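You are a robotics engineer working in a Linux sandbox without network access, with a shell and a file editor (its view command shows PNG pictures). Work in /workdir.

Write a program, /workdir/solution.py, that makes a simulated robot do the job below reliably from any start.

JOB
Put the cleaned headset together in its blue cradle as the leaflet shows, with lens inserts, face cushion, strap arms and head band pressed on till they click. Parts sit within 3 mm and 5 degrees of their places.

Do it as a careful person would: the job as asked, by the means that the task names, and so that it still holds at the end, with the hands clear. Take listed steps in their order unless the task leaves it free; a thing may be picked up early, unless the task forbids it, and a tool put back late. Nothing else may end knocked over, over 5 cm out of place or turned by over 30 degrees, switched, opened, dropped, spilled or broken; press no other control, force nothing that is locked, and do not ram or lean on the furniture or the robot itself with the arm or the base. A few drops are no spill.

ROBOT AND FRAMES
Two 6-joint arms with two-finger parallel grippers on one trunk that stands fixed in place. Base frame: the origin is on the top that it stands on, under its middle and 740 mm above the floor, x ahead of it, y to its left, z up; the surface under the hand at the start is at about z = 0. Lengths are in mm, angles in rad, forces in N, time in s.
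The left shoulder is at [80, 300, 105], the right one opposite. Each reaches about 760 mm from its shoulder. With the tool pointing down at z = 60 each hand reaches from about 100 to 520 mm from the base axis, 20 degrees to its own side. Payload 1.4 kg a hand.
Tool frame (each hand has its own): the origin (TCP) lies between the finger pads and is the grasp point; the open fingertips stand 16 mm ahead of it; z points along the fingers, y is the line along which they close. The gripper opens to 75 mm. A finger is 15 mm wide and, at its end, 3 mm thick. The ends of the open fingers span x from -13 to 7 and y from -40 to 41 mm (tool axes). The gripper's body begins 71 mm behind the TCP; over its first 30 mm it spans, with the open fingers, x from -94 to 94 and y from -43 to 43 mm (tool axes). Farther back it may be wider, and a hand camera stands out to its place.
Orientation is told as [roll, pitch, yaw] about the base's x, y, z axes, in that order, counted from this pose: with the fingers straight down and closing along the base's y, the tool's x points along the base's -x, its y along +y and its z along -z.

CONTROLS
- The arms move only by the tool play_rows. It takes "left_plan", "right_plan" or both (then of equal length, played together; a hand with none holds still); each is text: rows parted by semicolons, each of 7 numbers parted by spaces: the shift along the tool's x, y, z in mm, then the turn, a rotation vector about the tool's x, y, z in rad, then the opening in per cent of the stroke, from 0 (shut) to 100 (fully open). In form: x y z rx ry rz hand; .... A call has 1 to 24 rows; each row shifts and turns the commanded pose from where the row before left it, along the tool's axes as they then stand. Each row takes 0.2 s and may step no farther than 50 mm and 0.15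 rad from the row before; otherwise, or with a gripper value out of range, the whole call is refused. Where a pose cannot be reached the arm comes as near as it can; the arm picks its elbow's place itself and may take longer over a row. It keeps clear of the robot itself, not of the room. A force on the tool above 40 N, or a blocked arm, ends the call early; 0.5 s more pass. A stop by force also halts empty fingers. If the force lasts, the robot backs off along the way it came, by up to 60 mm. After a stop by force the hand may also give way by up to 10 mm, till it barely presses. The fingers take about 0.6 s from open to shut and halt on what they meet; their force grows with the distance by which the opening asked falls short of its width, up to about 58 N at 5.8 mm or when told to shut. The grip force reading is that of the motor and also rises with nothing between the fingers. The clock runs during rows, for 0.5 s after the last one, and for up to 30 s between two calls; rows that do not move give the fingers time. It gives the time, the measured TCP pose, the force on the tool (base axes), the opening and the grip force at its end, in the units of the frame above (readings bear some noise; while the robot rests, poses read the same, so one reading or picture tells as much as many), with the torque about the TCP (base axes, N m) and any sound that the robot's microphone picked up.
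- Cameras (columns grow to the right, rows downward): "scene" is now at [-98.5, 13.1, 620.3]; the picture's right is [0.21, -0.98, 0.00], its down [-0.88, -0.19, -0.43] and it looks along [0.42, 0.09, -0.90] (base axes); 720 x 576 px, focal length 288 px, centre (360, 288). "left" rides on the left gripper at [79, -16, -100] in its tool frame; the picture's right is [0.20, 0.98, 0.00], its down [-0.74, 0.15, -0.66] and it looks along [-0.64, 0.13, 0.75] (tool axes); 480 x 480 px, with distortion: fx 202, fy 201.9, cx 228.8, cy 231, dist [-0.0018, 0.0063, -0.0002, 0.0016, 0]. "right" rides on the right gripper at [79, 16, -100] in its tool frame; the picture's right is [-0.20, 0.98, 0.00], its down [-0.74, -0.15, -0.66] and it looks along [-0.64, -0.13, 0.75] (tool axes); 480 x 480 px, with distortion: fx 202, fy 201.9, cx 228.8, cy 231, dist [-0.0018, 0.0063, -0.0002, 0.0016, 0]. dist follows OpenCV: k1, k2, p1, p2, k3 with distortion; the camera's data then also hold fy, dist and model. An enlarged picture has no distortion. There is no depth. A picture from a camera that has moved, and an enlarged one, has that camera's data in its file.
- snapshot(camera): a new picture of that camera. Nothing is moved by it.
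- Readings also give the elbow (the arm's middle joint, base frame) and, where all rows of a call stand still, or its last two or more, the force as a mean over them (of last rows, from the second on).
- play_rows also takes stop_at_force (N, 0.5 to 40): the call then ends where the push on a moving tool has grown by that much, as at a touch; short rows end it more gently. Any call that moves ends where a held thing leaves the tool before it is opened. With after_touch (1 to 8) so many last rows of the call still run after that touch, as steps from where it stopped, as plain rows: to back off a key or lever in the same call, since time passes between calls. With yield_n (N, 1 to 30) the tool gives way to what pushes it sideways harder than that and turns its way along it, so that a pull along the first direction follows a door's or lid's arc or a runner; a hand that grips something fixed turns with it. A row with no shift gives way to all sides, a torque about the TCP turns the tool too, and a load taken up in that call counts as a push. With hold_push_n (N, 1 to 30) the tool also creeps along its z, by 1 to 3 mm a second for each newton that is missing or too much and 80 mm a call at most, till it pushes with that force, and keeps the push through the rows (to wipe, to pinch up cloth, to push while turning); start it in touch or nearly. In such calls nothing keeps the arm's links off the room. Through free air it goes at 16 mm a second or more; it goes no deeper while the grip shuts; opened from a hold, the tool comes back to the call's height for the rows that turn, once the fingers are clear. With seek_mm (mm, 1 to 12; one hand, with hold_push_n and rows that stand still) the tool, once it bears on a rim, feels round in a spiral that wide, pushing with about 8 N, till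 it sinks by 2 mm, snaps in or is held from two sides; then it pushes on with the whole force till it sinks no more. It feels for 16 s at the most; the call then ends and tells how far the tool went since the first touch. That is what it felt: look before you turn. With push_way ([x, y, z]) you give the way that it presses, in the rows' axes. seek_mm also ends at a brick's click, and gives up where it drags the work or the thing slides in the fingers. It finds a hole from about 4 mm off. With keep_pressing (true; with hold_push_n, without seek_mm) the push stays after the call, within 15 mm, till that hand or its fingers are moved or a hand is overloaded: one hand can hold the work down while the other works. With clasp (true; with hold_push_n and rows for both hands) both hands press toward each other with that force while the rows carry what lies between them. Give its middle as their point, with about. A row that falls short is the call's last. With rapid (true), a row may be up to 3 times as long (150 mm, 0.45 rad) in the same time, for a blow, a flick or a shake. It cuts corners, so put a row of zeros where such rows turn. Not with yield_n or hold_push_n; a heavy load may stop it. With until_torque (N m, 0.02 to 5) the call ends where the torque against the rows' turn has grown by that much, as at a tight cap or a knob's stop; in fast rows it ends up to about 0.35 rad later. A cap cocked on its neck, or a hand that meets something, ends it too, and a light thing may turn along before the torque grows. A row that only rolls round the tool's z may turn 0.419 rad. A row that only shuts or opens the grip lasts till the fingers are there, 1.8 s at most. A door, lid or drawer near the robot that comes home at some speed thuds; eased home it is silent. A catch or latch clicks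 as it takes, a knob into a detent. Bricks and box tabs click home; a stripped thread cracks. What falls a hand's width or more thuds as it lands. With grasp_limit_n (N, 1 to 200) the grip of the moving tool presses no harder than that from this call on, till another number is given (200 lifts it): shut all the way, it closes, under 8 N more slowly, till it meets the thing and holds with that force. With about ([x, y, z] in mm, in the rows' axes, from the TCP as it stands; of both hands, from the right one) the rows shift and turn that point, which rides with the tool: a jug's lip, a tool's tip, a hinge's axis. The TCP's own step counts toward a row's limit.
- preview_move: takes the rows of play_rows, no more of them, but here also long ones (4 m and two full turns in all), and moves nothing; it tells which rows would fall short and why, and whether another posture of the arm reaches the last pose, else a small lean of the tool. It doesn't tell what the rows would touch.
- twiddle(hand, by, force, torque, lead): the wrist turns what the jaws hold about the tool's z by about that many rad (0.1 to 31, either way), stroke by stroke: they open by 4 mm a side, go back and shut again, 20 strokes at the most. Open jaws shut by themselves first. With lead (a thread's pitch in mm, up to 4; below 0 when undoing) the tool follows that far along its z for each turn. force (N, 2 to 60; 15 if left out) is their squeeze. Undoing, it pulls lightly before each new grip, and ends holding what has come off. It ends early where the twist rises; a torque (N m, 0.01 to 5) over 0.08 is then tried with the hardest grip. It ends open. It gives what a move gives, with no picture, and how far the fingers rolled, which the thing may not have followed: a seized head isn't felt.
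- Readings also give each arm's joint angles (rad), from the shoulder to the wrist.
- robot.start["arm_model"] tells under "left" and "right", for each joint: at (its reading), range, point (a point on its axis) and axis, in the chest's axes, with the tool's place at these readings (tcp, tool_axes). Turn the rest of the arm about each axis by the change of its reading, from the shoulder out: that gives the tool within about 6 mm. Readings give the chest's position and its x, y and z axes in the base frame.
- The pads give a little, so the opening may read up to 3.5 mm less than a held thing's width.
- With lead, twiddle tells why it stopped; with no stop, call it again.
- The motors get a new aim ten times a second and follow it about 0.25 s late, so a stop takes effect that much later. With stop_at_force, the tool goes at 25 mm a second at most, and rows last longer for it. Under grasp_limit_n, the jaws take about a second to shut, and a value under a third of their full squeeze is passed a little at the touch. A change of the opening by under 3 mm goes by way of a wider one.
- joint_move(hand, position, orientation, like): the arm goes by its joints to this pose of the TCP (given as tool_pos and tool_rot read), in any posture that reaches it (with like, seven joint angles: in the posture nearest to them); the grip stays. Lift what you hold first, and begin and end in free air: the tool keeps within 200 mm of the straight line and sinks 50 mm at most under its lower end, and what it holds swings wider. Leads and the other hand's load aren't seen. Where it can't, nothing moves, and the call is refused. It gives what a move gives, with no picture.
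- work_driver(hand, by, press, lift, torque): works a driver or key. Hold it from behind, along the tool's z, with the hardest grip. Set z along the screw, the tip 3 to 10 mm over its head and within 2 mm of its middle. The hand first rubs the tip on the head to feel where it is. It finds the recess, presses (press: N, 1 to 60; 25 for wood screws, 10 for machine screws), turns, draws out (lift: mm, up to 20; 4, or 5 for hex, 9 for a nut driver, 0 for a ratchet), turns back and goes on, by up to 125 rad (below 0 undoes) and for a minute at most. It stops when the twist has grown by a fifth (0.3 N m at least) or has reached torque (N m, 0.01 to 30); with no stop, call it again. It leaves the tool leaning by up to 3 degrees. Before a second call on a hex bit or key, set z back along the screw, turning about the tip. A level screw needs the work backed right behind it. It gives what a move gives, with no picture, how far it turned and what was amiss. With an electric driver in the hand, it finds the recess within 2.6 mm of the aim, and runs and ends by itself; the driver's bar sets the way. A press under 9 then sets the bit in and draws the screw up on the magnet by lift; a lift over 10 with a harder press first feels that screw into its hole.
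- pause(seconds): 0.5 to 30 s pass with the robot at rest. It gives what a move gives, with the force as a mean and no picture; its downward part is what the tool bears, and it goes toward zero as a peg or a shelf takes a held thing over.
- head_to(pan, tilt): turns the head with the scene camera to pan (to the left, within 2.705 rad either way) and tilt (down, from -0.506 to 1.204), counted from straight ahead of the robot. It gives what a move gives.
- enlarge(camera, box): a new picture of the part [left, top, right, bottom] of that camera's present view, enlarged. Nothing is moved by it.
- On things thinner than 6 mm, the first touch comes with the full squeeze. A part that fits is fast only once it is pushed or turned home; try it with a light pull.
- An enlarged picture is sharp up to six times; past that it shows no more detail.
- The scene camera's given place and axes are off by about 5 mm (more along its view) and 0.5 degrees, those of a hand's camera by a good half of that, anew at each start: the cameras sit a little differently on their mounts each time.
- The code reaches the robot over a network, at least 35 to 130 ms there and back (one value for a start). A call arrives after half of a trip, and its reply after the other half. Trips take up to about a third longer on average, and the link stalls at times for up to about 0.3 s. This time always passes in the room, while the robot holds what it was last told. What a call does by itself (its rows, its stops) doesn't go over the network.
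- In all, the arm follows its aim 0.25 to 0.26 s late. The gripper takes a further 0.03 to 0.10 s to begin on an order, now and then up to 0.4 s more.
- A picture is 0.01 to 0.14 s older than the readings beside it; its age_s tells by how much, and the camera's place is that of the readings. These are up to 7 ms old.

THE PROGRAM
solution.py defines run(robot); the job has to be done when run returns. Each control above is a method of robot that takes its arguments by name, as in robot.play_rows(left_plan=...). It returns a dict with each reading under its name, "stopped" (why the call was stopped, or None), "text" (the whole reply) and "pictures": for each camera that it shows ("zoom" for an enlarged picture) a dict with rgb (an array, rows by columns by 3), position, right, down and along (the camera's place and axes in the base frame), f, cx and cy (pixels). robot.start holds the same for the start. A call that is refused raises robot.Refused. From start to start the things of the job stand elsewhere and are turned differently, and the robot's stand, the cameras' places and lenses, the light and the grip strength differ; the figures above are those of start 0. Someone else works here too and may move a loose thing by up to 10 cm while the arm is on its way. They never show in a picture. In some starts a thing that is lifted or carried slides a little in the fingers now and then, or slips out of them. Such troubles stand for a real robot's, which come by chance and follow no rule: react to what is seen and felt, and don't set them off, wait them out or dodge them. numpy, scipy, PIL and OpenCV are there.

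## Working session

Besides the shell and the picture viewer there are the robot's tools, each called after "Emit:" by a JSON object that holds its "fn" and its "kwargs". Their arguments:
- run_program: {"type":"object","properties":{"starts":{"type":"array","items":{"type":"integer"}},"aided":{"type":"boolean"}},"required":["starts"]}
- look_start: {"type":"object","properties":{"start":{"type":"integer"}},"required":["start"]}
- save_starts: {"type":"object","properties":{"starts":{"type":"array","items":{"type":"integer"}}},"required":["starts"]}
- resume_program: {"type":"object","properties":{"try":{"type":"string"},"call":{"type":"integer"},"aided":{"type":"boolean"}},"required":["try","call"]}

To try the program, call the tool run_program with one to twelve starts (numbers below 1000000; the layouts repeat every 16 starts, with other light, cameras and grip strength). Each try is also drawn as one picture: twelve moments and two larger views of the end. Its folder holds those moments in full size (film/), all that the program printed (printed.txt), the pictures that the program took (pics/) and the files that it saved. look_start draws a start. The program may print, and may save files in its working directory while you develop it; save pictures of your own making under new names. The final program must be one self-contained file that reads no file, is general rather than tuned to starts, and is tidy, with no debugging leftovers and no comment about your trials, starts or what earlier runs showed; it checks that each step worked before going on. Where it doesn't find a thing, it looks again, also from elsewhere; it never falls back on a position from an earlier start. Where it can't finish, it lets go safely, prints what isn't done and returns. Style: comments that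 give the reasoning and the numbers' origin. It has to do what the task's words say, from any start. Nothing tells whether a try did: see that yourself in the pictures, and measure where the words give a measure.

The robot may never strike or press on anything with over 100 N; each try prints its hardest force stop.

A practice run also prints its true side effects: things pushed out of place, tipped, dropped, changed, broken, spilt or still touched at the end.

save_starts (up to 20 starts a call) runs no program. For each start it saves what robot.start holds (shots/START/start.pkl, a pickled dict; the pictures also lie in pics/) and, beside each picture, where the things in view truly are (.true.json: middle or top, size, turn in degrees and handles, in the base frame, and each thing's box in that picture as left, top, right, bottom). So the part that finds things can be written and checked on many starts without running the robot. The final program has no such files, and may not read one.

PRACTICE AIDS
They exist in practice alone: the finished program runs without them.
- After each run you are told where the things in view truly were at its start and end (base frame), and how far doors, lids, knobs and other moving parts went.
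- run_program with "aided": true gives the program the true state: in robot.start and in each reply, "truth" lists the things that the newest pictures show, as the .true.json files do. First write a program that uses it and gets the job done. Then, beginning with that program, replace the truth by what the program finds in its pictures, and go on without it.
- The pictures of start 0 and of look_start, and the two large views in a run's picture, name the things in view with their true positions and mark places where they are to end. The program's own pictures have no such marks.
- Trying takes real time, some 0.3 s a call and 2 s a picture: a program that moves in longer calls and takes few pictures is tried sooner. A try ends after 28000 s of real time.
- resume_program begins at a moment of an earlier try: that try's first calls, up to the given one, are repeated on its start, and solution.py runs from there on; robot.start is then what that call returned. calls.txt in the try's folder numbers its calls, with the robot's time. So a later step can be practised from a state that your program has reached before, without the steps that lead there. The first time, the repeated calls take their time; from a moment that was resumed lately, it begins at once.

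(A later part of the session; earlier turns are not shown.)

View /workdir/runs/002_start0/pics/001_zoom.png

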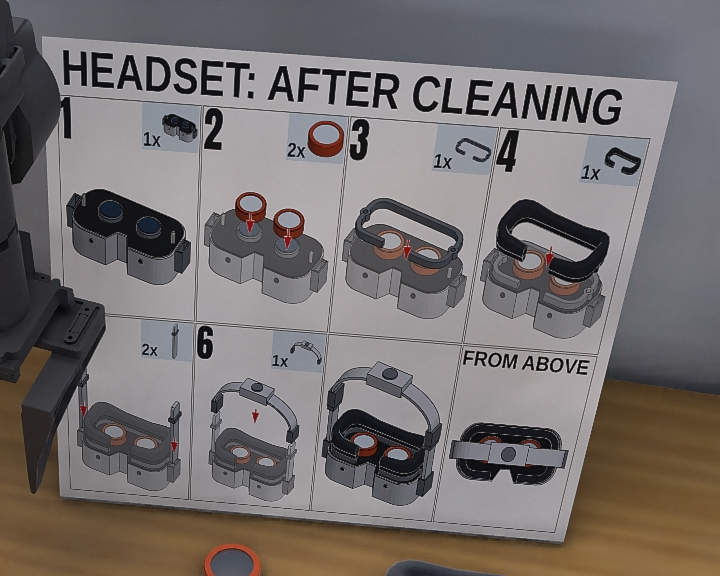

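View /workdir/runs/002_start0/pics/002_zoom.png

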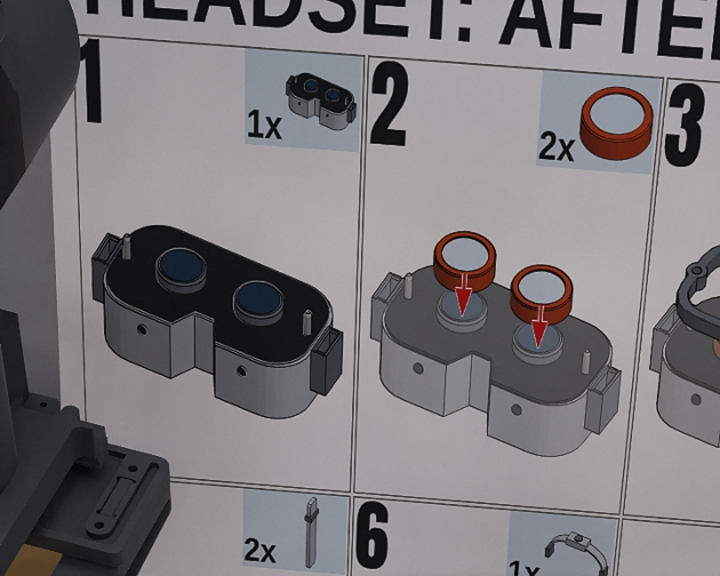

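View /workdir/runs/002_start0/pics/003_zoom.png

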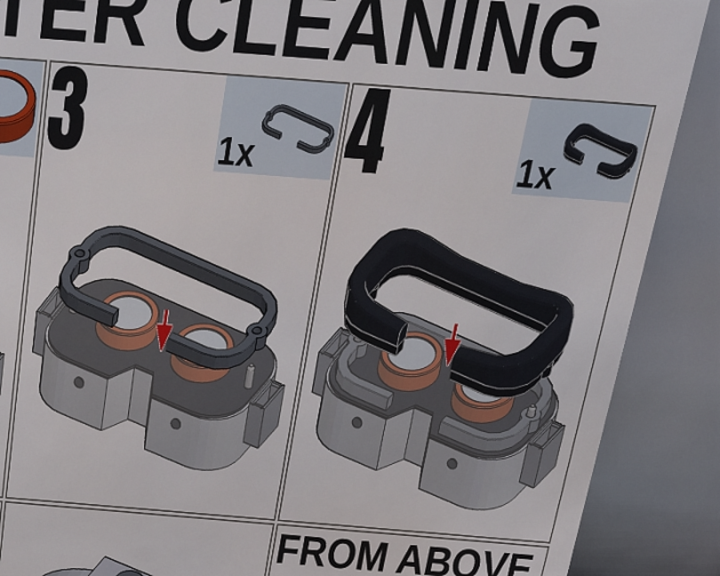

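View /workdir/runs/002_start0/pics/004_zoom.png

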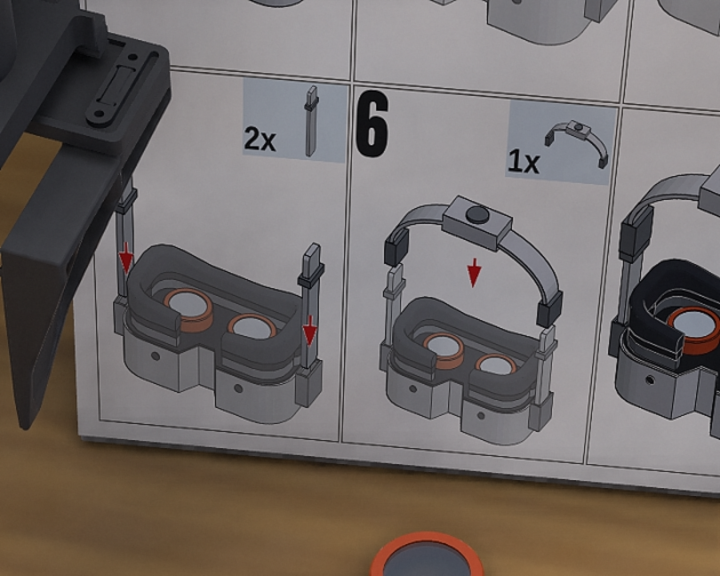

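View /workdir/runs/002_start0/pics/005_zoom.png

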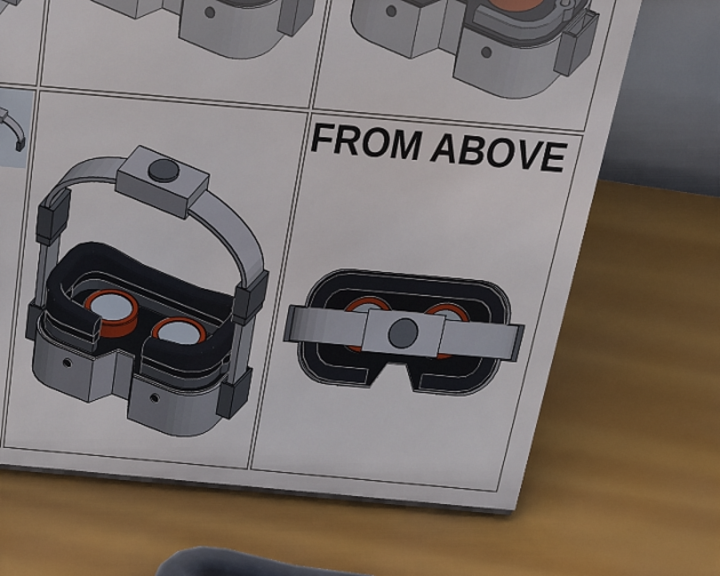

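View /workdir/runs/002_start0/pics/006_zoom.png

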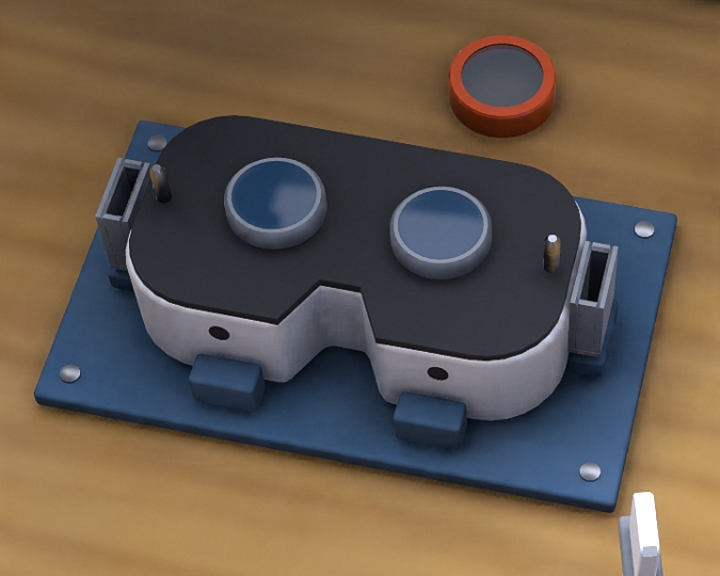

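View /workdir/runs/002_start0/pics/007_zoom.png

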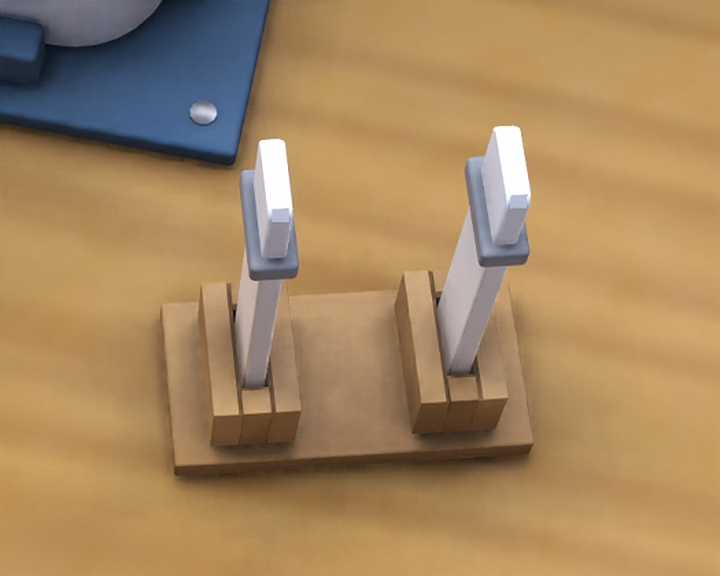

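View /workdir/runs/002_start0/pics/008_zoom.png

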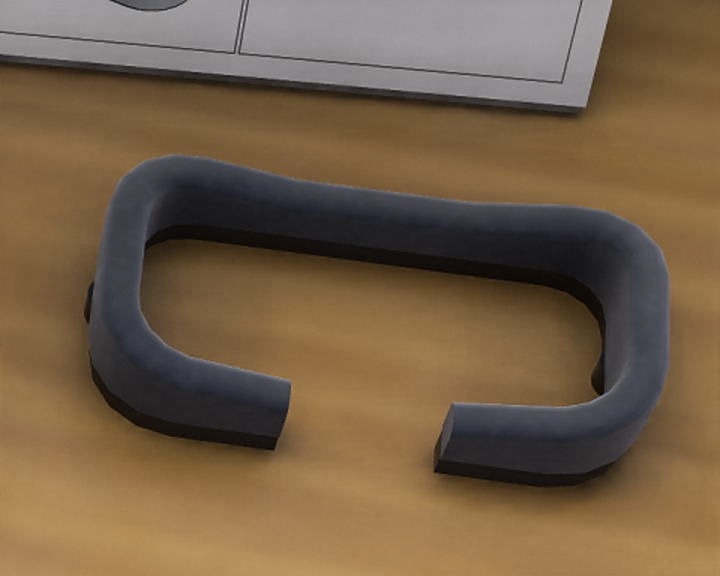

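View /workdir/runs/002_start0/pics/009_zoom.png

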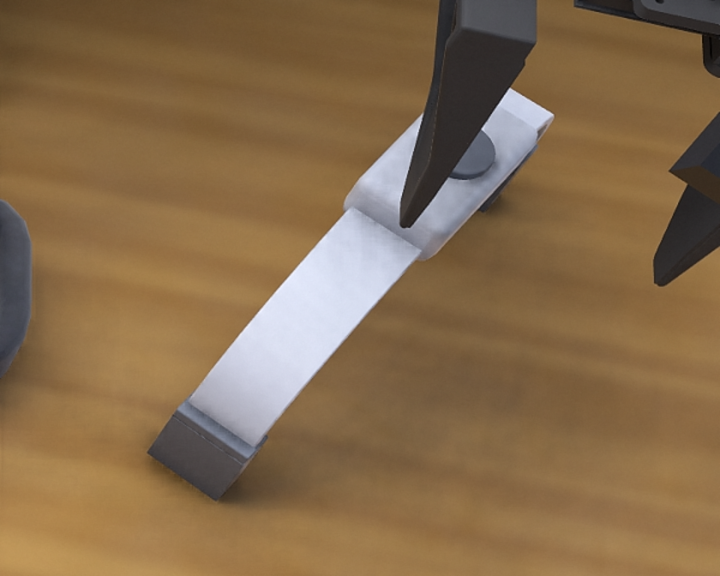

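```bash
cd /workdir; python3 - <<'EOF'
import json,cv2,numpy as np,pickle
for s in range(16):
    names={}
    for cam in('scene','left','right'):
        t=json.load(open(f'shots/{s}/pics/000_{cam}.true.json'))
        for th in t['things']:
            names[(th['name'],tuple(th['centre']))]=th
    st=pickle.load(open(f'shots/{s}/start.pkl','rb'))
    print('--',s,st['left_tool_pos'],st['right_tool_pos'],st['head pan, tilt'],st['chest position'],st['pictures']['scene']['position'],st['pictures']['scene']['f'])
    for k in sorted(names):
        th=names[k];print('   ',th['name'],th['centre'],th['size'],th['yaw'],th['foot_top_z'])
for b in range(4):
    ims=[cv2.imread(f'shots/{s}/pics/000_scene.png') for s in range(4*b,4*b+4)]
    cv2.imwrite(f'pics/m{b}.png',np.vstack([np.hstack(ims[:2]),np.hstack(ims[2:])]))
EOF
```

```text
-- 0 [398.5, 293.0, 115.3] [400.5, -293.6, 122.1] [0.209, 1.124] [0.1, 0.0, 104.8] [-98.5  13.1 620.3] 288.0
    face cushion [417.0, -82.0, 16.0] [165.0, 86.0, 32.0] -87.0 [0.0, 32.0]
    head band [452.0, -280.0, 46.0] [196.0, 34.0, 92.0] 147.0 [0.0, 92.0]
    headset visor [310.0, 150.0, 39.0] [196.0, 92.0, 62.0] -90.0 [8.0, 70.0]
    leaflet [596.0, 79.0, 133.0] [420.0, 193.0, 265.0] -84.0 [0.0, 265.0]
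    lens insert [431.0, 120.0, 7.0] [46.0, 46.0, 13.0] 28.0 [0.0, 13.0]
    lens insert [443.0, 390.0, 7.0] [46.0, 46.0, 13.0] -99.0 [0.0, 13.0]
    slotted block [179.0, -8.0, 15.0] [100.0, 50.0, 30.0] -74.0 [0.0, 30.0]
    spacer frame [132.0, 483.0, 5.0] [165.0, 82.0, 10.0] -82.0 [0.0, 10.0]
    strap arm [171.0, 19.0, 68.0] [12.0, 28.0, 120.0] -74.0 [8.0, 128.0]
    strap arm [186.0, -35.0, 68.0] [12.0, 28.0, 120.0] -74.0 [8.0, 128.0]
-- 1 [399.3, 292.6, 115.1] [398.9, -292.5, 122.5] [-0.054, 1.04] [-0.1, 0.0, 105.2] [-91.2  -3.8 625.9] 302.1
    face cushion [363.0, -153.0, 16.0] [165.0, 86.0, 32.0] 176.0 [0.0, 32.0]
    head band [365.0, -351.0, 46.0] [196.0, 34.0, 92.0] -16.0 [0.0, 92.0]
    headset visor [310.0, 50.0, 39.0] [196.0, 92.0, 62.0] -90.0 [8.0, 70.0]
    leaflet [619.0, 50.0, 133.0] [420.0, 193.0, 265.0] -90.0 [0.0, 265.0]
    lens insert [162.0, 84.0, 7.0] [46.0, 46.0, 13.0] -31.0 [0.0, 13.0]
    lens insert [453.0, 78.0, 7.0] [46.0, 46.0, 13.0] -104.0 [0.0, 13.0]
    slotted block [226.0, -133.0, 15.0] [100.0, 50.0, 30.0] -96.0 [0.0, 30.0]
    spacer frame [411.0, 316.0, 5.0] [165.0, 82.0, 10.0] 29.0 [0.0, 10.0]
    strap arm [223.0, -161.0, 68.0] [12.0, 28.0, 120.0] -96.0 [8.0, 128.0]
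    strap arm [229.0, -105.0, 68.0] [12.0, 28.0, 120.0] -96.0 [8.0, 128.0]
-- 2 [399.3, 293.2, 115.9] [398.4, -292.5, 122.6] [0.335, 0.988] [0.1, 0.0, 105.0] [-91.6  23.8 629.7] 285.4
    face cushion [392.0, -130.0, 16.0] [165.0, 86.0, 32.0] -90.0 [0.0, 32.0]
    head band [93.0, 147.0, 46.0] [196.0, 34.0, 92.0] 34.0 [0.0, 92.0]
    headset visor [310.0, 150.0, 39.0] [196.0, 92.0, 62.0] -90.0 [8.0, 70.0]
    leaflet [566.0, 171.0, 133.0] [420.0, 193.0, 265.0] -91.0 [0.0, 265.0]
    lens insert [227.0, 297.0, 7.0] [46.0, 46.0, 13.0] 149.0 [0.0, 13.0]
    lens insert [386.0, 397.0, 7.0] [46.0, 46.0, 13.0] 97.0 [0.0, 13.0]
    slotted block [287.0, -92.0, 15.0] [100.0, 50.0, 30.0] -93.0 [0.0, 30.0]
    spacer frame [416.0, 542.0, 5.0] [165.0, 82.0, 10.0] 115.0 [0.0, 10.0]
    strap arm [285.0, -120.0, 68.0] [12.0, 28.0, 120.0] -93.0 [8.0, 128.0]
    strap arm [288.0, -64.0, 68.0] [12.0, 28.0, 120.0] -93.0 [8.0, 128.0]
-- 3 [395.5, 292.3, 118.8] [399.6, -292.8, 121.8] [-0.206, 1.019] [-0.0, 0.1, 104.9] [-91.2 -14.4 627.4] 352.1
    face cushion [453.0, -195.0, 16.0] [165.0, 86.0, 32.0] -81.0 [0.0, 32.0]
    head band [262.0, -351.0, 46.0] [196.0, 34.0, 92.0] -162.0 [0.0, 92.0]
    headset visor [310.0, -50.0, 39.0] [196.0, 92.0, 62.0] -90.0 [8.0, 70.0]
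    leaflet [619.0, -50.0, 133.0] [420.0, 193.0, 265.0] -90.0 [0.0, 265.0]
    lens insert [138.0, 7.0, 7.0] [46.0, 46.0, 13.0] -5.0 [0.0, 13.0]
    lens insert [241.0, 143.0, 7.0] [46.0, 46.0, 13.0] -136.0 [0.0, 13.0]
    slotted block [191.0, -202.0, 15.0] [100.0, 50.0, 30.0] -76.0 [0.0, 30.0]
    spacer frame [401.0, 264.0, 5.0] [165.0, 82.0, 10.0] -5.0 [0.0, 10.0]
    strap arm [184.0, -175.0, 68.0] [12.0, 28.0, 120.0] -76.0 [8.0, 128.0]
    strap arm [198.0, -229.0, 68.0] [12.0, 28.0, 120.0] -76.0 [8.0, 128.0]
-- 4 [398.8, 292.3, 116.0] [398.8, -292.1, 122.6] [0.161, 1.009] [-0.1, 0.0, 105.0] [-89.8  11.4 628.2] 311.8
    face cushion [405.0, -128.0, 16.0] [165.0, 86.0, 32.0] -75.0 [0.0, 32.0]
    head band [396.0, -264.0, 46.0] [196.0, 34.0, 92.0] -6.0 [0.0, 92.0]
    headset visor [310.0, 100.0, 39.0] [196.0, 92.0, 62.0] -90.0 [8.0, 70.0]
    leaflet [607.0, 111.0, 133.0] [420.0, 193.0, 265.0] -89.0 [0.0, 265.0]
    lens insert [242.0, 304.0, 7.0] [46.0, 46.0, 13.0] -98.0 [0.0, 13.0]
    lens insert [438.0, 115.0, 7.0] [46.0, 46.0, 13.0] 38.0 [0.0, 13.0]
    slotted block [231.0, -92.0, 15.0] [100.0, 50.0, 30.0] -116.0 [0.0, 30.0]
    spacer frame [418.0, 375.0, 5.0] [165.0, 82.0, 10.0] -84.0 [0.0, 10.0]
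    strap arm [218.0, -117.0, 68.0] [12.0, 28.0, 120.0] -116.0 [8.0, 128.0]
    strap arm [243.0, -67.0, 68.0] [12.0, 28.0, 120.0] -116.0 [8.0, 128.0]
-- 5 [187.4, 630.0, 108.3] [400.3, -293.4, 122.1] [0.291, 1.112] [0.2, 0.1, 104.9] [-98.8  18.3 621.2] 359.8
    face cushion [253.0, -205.0, 16.0] [165.0, 86.0, 32.0] 30.0 [0.0, 32.0]
    head band [427.0, 8.0, 46.0] [196.0, 34.0, 92.0] 73.0 [0.0, 92.0]
    headset visor [310.0, 250.0, 39.0] [196.0, 92.0, 62.0] -90.0 [8.0, 70.0]
    lens insert [321.0, 507.0, 7.0] [46.0, 46.0, 13.0] 125.0 [0.0, 13.0]
    lens insert [400.0, 566.0, 7.0] [46.0, 46.0, 13.0] 72.0 [0.0, 13.0]
    slotted block [242.0, 20.0, 15.0] [100.0, 50.0, 30.0] -54.0 [0.0, 30.0]
    spacer frame [180.0, 483.0, 5.0] [165.0, 82.0, 10.0] 4.0 [0.0, 10.0]
    strap arm [225.0, 42.0, 68.0] [12.0, 28.0, 120.0] -54.0 [8.0, 128.0]
    strap arm [258.0, -3.0, 68.0] [12.0, 28.0, 120.0] -54.0 [8.0, 128.0]
-- 6 [400.2, 292.1, 114.4] [400.4, -293.2, 122.3] [0.18, 0.993] [-0.2, -0.0, 105.0] [-89.1  12.9 629.3] 320.1
    face cushion [442.0, -71.0, 16.0] [165.0, 86.0, 32.0] -75.0 [0.0, 32.0]
    head band [366.0, -213.0, 46.0] [196.0, 34.0, 92.0] -8.0 [0.0, 92.0]
    headset visor [310.0, 100.0, 39.0] [196.0, 92.0, 62.0] -90.0 [8.0, 70.0]
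    leaflet [619.0, 100.0, 133.0] [420.0, 193.0, 265.0] -90.0 [0.0, 265.0]
    lens insert [167.0, 162.0, 7.0] [46.0, 46.0, 13.0] 108.0 [0.0, 13.0]
    lens insert [185.0, 249.0, 7.0] [46.0, 46.0, 13.0] 33.0 [0.0, 13.0]
    slotted block [198.0, -69.0, 15.0] [100.0, 50.0, 30.0] -103.0 [0.0, 30.0]
    spacer frame [353.0, 350.0, 5.0] [165.0, 82.0, 10.0] -121.0 [0.0, 10.0]
    strap arm [191.0, -97.0, 68.0] [12.0, 28.0, 120.0] -103.0 [8.0, 128.0]
    strap arm [204.0, -42.0, 68.0] [12.0, 28.0, 120.0] -103.0 [8.0, 128.0]
-- 7 [309.1, 292.7, 179.8] [186.4, -628.0, 116.7] [-0.22, 0.988] [-0.1, -0.2, 105.0] [-89.3 -15.8 629.7] 289.6
    face cushion [486.0, -528.0, 16.0] [165.0, 86.0, 32.0] 145.0 [0.0, 32.0]
    head band [328.0, -382.0, 46.0] [196.0, 34.0, 92.0] 3.0 [0.0, 92.0]
    leaflet [543.0, 49.0, 133.0] [420.0, 193.0, 265.0] -45.0 [0.0, 265.0]
    lens insert [222.0, -292.0, 7.0] [46.0, 46.0, 13.0] 136.0 [0.0, 13.0]
    lens insert [514.0, -219.0, 7.0] [46.0, 46.0, 13.0] -65.0 [0.0, 13.0]
    spacer frame [225.0, 148.0, 5.0] [165.0, 82.0, 10.0] 32.0 [0.0, 10.0]
    strap arm [489.0, -299.0, 68.0] [12.0, 28.0, 120.0] -42.0 [8.0, 128.0]
    strap arm [531.0, -336.0, 68.0] [12.0, 28.0, 120.0] -42.0 [8.0, 128.0]
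-- 8 [394.6, 292.0, 120.7] [400.2, -293.2, 122.4] [-0.03, 1.037] [0.0, -0.0, 104.9] [-91.   -2.  626.1] 369.1
    face cushion [406.0, -221.0, 16.0] [165.0, 86.0, 32.0] 137.0 [0.0, 32.0]
    head band [241.0, -363.0, 46.0] [196.0, 34.0, 92.0] 169.0 [0.0, 92.0]
    headset visor [310.0, 100.0, 39.0] [196.0, 92.0, 62.0] -90.0 [8.0, 70.0]
    leaflet [602.0, 98.0, 133.0] [420.0, 193.0, 265.0] -91.0 [0.0, 265.0]
    lens insert [200.0, 163.0, 7.0] [46.0, 46.0, 13.0] -116.0 [0.0, 13.0]
    lens insert [403.0, 473.0, 7.0] [46.0, 46.0, 13.0] -132.0 [0.0, 13.0]
    slotted block [184.0, 15.0, 15.0] [100.0, 50.0, 30.0] -96.0 [0.0, 30.0]
    spacer frame [306.0, 321.0, 5.0] [165.0, 82.0, 10.0] 156.0 [0.0, 10.0]
    strap arm [181.0, -13.0, 68.0] [12.0, 28.0, 120.0] -96.0 [8.0, 128.0]
    strap arm [187.0, 43.0, 68.0] [12.0, 28.0, 120.0] -96.0 [8.0, 128.0]
-- 9 [187.8, 630.2, 108.3] [400.9, -293.4, 122.7] [0.26, 1.19] [-0.0, 0.2, 105.0] [-104.1   14.9  616.4] 305.8
    face cushion [409.0, -99.0, 16.0] [165.0, 86.0, 32.0] -26.0 [0.0, 32.0]
    head band [197.0, -158.0, 46.0] [196.0, 34.0, 92.0] 65.0 [0.0, 92.0]
    headset visor [310.0, 250.0, 39.0] [196.0, 92.0, 62.0] -90.0 [8.0, 70.0]
    lens insert [163.0, 150.0, 7.0] [46.0, 46.0, 13.0] 31.0 [0.0, 13.0]
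    slotted block [261.0, 63.0, 15.0] [100.0, 50.0, 30.0] -94.0 [0.0, 30.0]
    spacer frame [290.0, 551.0, 5.0] [165.0, 82.0, 10.0] -135.0 [0.0, 10.0]
    strap arm [259.0, 36.0, 68.0] [12.0, 28.0, 120.0] -94.0 [8.0, 128.0]
    strap arm [263.0, 91.0, 68.0] [12.0, 28.0, 120.0] -94.0 [8.0, 128.0]
-- 10 [399.2, 292.0, 115.6] [400.0, -293.2, 122.1] [-0.117, 0.955] [-0.1, 0.0, 105.1] [-86.   -8.8 632.2] 311.6
    face cushion [435.0, -170.0, 16.0] [165.0, 86.0, 32.0] -88.0 [0.0, 32.0]
    head band [369.0, -350.0, 46.0] [196.0, 34.0, 92.0] 153.0 [0.0, 92.0]
    headset visor [310.0, 50.0, 39.0] [196.0, 92.0, 62.0] -90.0 [8.0, 70.0]
    leaflet [619.0, 50.0, 133.0] [420.0, 193.0, 265.0] -90.0 [0.0, 265.0]
    lens insert [191.0, 185.0, 7.0] [46.0, 46.0, 13.0] 174.0 [0.0, 13.0]
    lens insert [460.0, 118.0, 7.0] [46.0, 46.0, 13.0] -82.0 [0.0, 13.0]
    slotted block [328.0, -188.0, 15.0] [100.0, 50.0, 30.0] -64.0 [0.0, 30.0]
    spacer frame [410.0, 300.0, 5.0] [165.0, 82.0, 10.0] -101.0 [0.0, 10.0]
    strap arm [316.0, -162.0, 68.0] [12.0, 28.0, 120.0] -64.0 [8.0, 128.0]
    strap arm [341.0, -213.0, 68.0] [12.0, 28.0, 120.0] -64.0 [8.0, 128.0]
-- 11 [398.8, 292.3, 114.8] [399.3, -292.7, 122.1] [0.119, 1.059] [0.1, 0.1, 104.9] [-92.9   8.  624.6] 309.5
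    face cushion [346.0, -175.0, 16.0] [165.0, 86.0, 32.0] -94.0 [0.0, 32.0]
    head band [392.0, -333.0, 46.0] [196.0, 34.0, 92.0] 165.0 [0.0, 92.0]
    headset visor [310.0, 50.0, 39.0] [196.0, 92.0, 62.0] -90.0 [8.0, 70.0]
    leaflet [619.0, 50.0, 133.0] [420.0, 193.0, 265.0] -90.0 [0.0, 265.0]
    lens insert [231.0, 259.0, 7.0] [46.0, 46.0, 13.0] 98.0 [0.0, 13.0]
    slotted block [231.0, -186.0, 15.0] [100.0, 50.0, 30.0] -90.0 [0.0, 30.0]
    spacer frame [428.0, 327.0, 5.0] [165.0, 82.0, 10.0] -74.0 [0.0, 10.0]
    strap arm [231.0, -214.0, 68.0] [12.0, 28.0, 120.0] -90.0 [8.0, 128.0]
    strap arm [231.0, -158.0, 68.0] [12.0, 28.0, 120.0] -90.0 [8.0, 128.0]
-- 12 [400.4, 292.3, 115.0] [400.5, -290.7, 122.3] [-0.169, 1.11] [-0.0, -0.0, 104.9] [-96.9 -10.7 621.4] 326.3
    face cushion [427.0, -444.0, 16.0] [165.0, 86.0, 32.0] 38.0 [0.0, 32.0]
    head band [150.0, -178.0, 46.0] [196.0, 34.0, 92.0] -99.0 [0.0, 92.0]
    headset visor [310.0, -50.0, 39.0] [196.0, 92.0, 62.0] -90.0 [8.0, 70.0]
    leaflet [617.0, -31.0, 133.0] [420.0, 193.0, 265.0] -90.0 [0.0, 265.0]
    lens insert [132.0, 31.0, 7.0] [46.0, 46.0, 13.0] 114.0 [0.0, 13.0]
    lens insert [240.0, 331.0, 7.0] [46.0, 46.0, 13.0] 105.0 [0.0, 13.0]
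    slotted block [394.0, -257.0, 15.0] [100.0, 50.0, 30.0] -88.0 [0.0, 30.0]
    spacer frame [387.0, 264.0, 5.0] [165.0, 82.0, 10.0] -134.0 [0.0, 10.0]
    strap arm [393.0, -229.0, 68.0] [12.0, 28.0, 120.0] -88.0 [8.0, 128.0]
    strap arm [394.0, -289.0, 68.0] [12.0, 28.0, 120.0] -89.0 [8.0, 128.0]
-- 13 [399.0, 292.7, 116.3] [400.6, -292.9, 122.9] [0.188, 1.145] [-0.1, 0.2, 105.1] [-99.7  11.5 619.2] 275.5
    face cushion [368.0, -222.0, 16.0] [165.0, 86.0, 32.0] 20.0 [0.0, 32.0]
    head band [409.0, -74.0, 46.0] [196.0, 34.0, 92.0] -3.0 [0.0, 92.0]
    headset visor [260.0, 150.0, 39.0] [196.0, 92.0, 62.0] -90.0 [8.0, 70.0]
    leaflet [512.0, 229.0, 133.0] [420.0, 193.0, 265.0] -89.0 [0.0, 265.0]
    lens insert [62.0, 114.0, 7.0] [46.0, 46.0, 13.0] -69.0 [0.0, 13.0]
    lens insert [361.0, 98.0, 7.0] [46.0, 46.0, 13.0] 171.0 [0.0, 13.0]
    slotted block [251.0, -77.0, 15.0] [100.0, 50.0, 30.0] -101.0 [0.0, 30.0]
    spacer frame [234.0, 500.0, 5.0] [165.0, 82.0, 10.0] 104.0 [0.0, 10.0]
    strap arm [246.0, -105.0, 68.0] [12.0, 28.0, 120.0] -101.0 [8.0, 128.0]
    strap arm [256.0, -50.0, 68.0] [12.0, 28.0, 120.0] -101.0 [8.0, 128.0]
-- 14 [399.8, 292.5, 115.1] [400.3, -292.3, 122.5] [-0.007, 1.023] [0.0, -0.1, 104.9] [-9.000e+01 -5.000e-01  6.271e+02] 268.6
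    face cushion [321.0, -192.0, 16.0] [165.0, 86.0, 32.0] -90.0 [0.0, 32.0]
    head band [425.0, -379.0, 46.0] [196.0, 34.0, 92.0] 48.0 [0.0, 92.0]
    headset visor [310.0, 50.0, 39.0] [196.0, 92.0, 62.0] -90.0 [8.0, 70.0]
    leaflet [613.0, -12.0, 133.0] [420.0, 193.0, 265.0] -91.0 [0.0, 265.0]
    lens insert [110.0, 123.0, 7.0] [46.0, 46.0, 13.0] -60.0 [0.0, 13.0]
    lens insert [421.0, 222.0, 7.0] [46.0, 46.0, 13.0] -96.0 [0.0, 13.0]
    slotted block [167.0, -154.0, 15.0] [100.0, 50.0, 30.0] -79.0 [0.0, 30.0]
    spacer frame [223.0, 343.0, 5.0] [165.0, 82.0, 10.0] -126.0 [0.0, 10.0]
    strap arm [162.0, -127.0, 68.0] [12.0, 28.0, 120.0] -79.0 [8.0, 128.0]
    strap arm [172.0, -182.0, 68.0] [12.0, 28.0, 120.0] -79.0 [8.0, 128.0]
-- 15 [398.1, 292.0, 115.0] [400.2, -293.4, 122.1] [-0.045, 1.026] [-0.0, -0.3, 105.1] [-90.2  -3.1 626.9] 272.7
    face cushion [415.0, -129.0, 16.0] [165.0, 86.0, 32.0] -171.0 [0.0, 32.0]
    head band [298.0, -386.0, 46.0] [196.0, 34.0, 92.0] 1.0 [0.0, 92.0]
    headset visor [310.0, 50.0, 39.0] [196.0, 92.0, 62.0] -90.0 [8.0, 70.0]
    leaflet [621.0, 31.0, 133.0] [420.0, 193.0, 265.0] -90.0 [0.0, 265.0]
    lens insert [135.0, 111.0, 7.0] [46.0, 46.0, 13.0] -122.0 [0.0, 13.0]
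    lens insert [255.0, 258.0, 7.0] [46.0, 46.0, 13.0] 90.0 [0.0, 13.0]
    slotted block [243.0, -184.0, 15.0] [100.0, 50.0, 30.0] -93.0 [0.0, 30.0]
    spacer frame [419.0, 344.0, 5.0] [165.0, 82.0, 10.0] -43.0 [0.0, 10.0]
    strap arm [242.0, -212.0, 68.0] [12.0, 28.0, 120.0] -93.0 [8.0, 128.0]
    strap arm [244.0, -156.0, 68.0] [12.0, 28.0, 120.0] -93.0 [8.0, 128.0]
```

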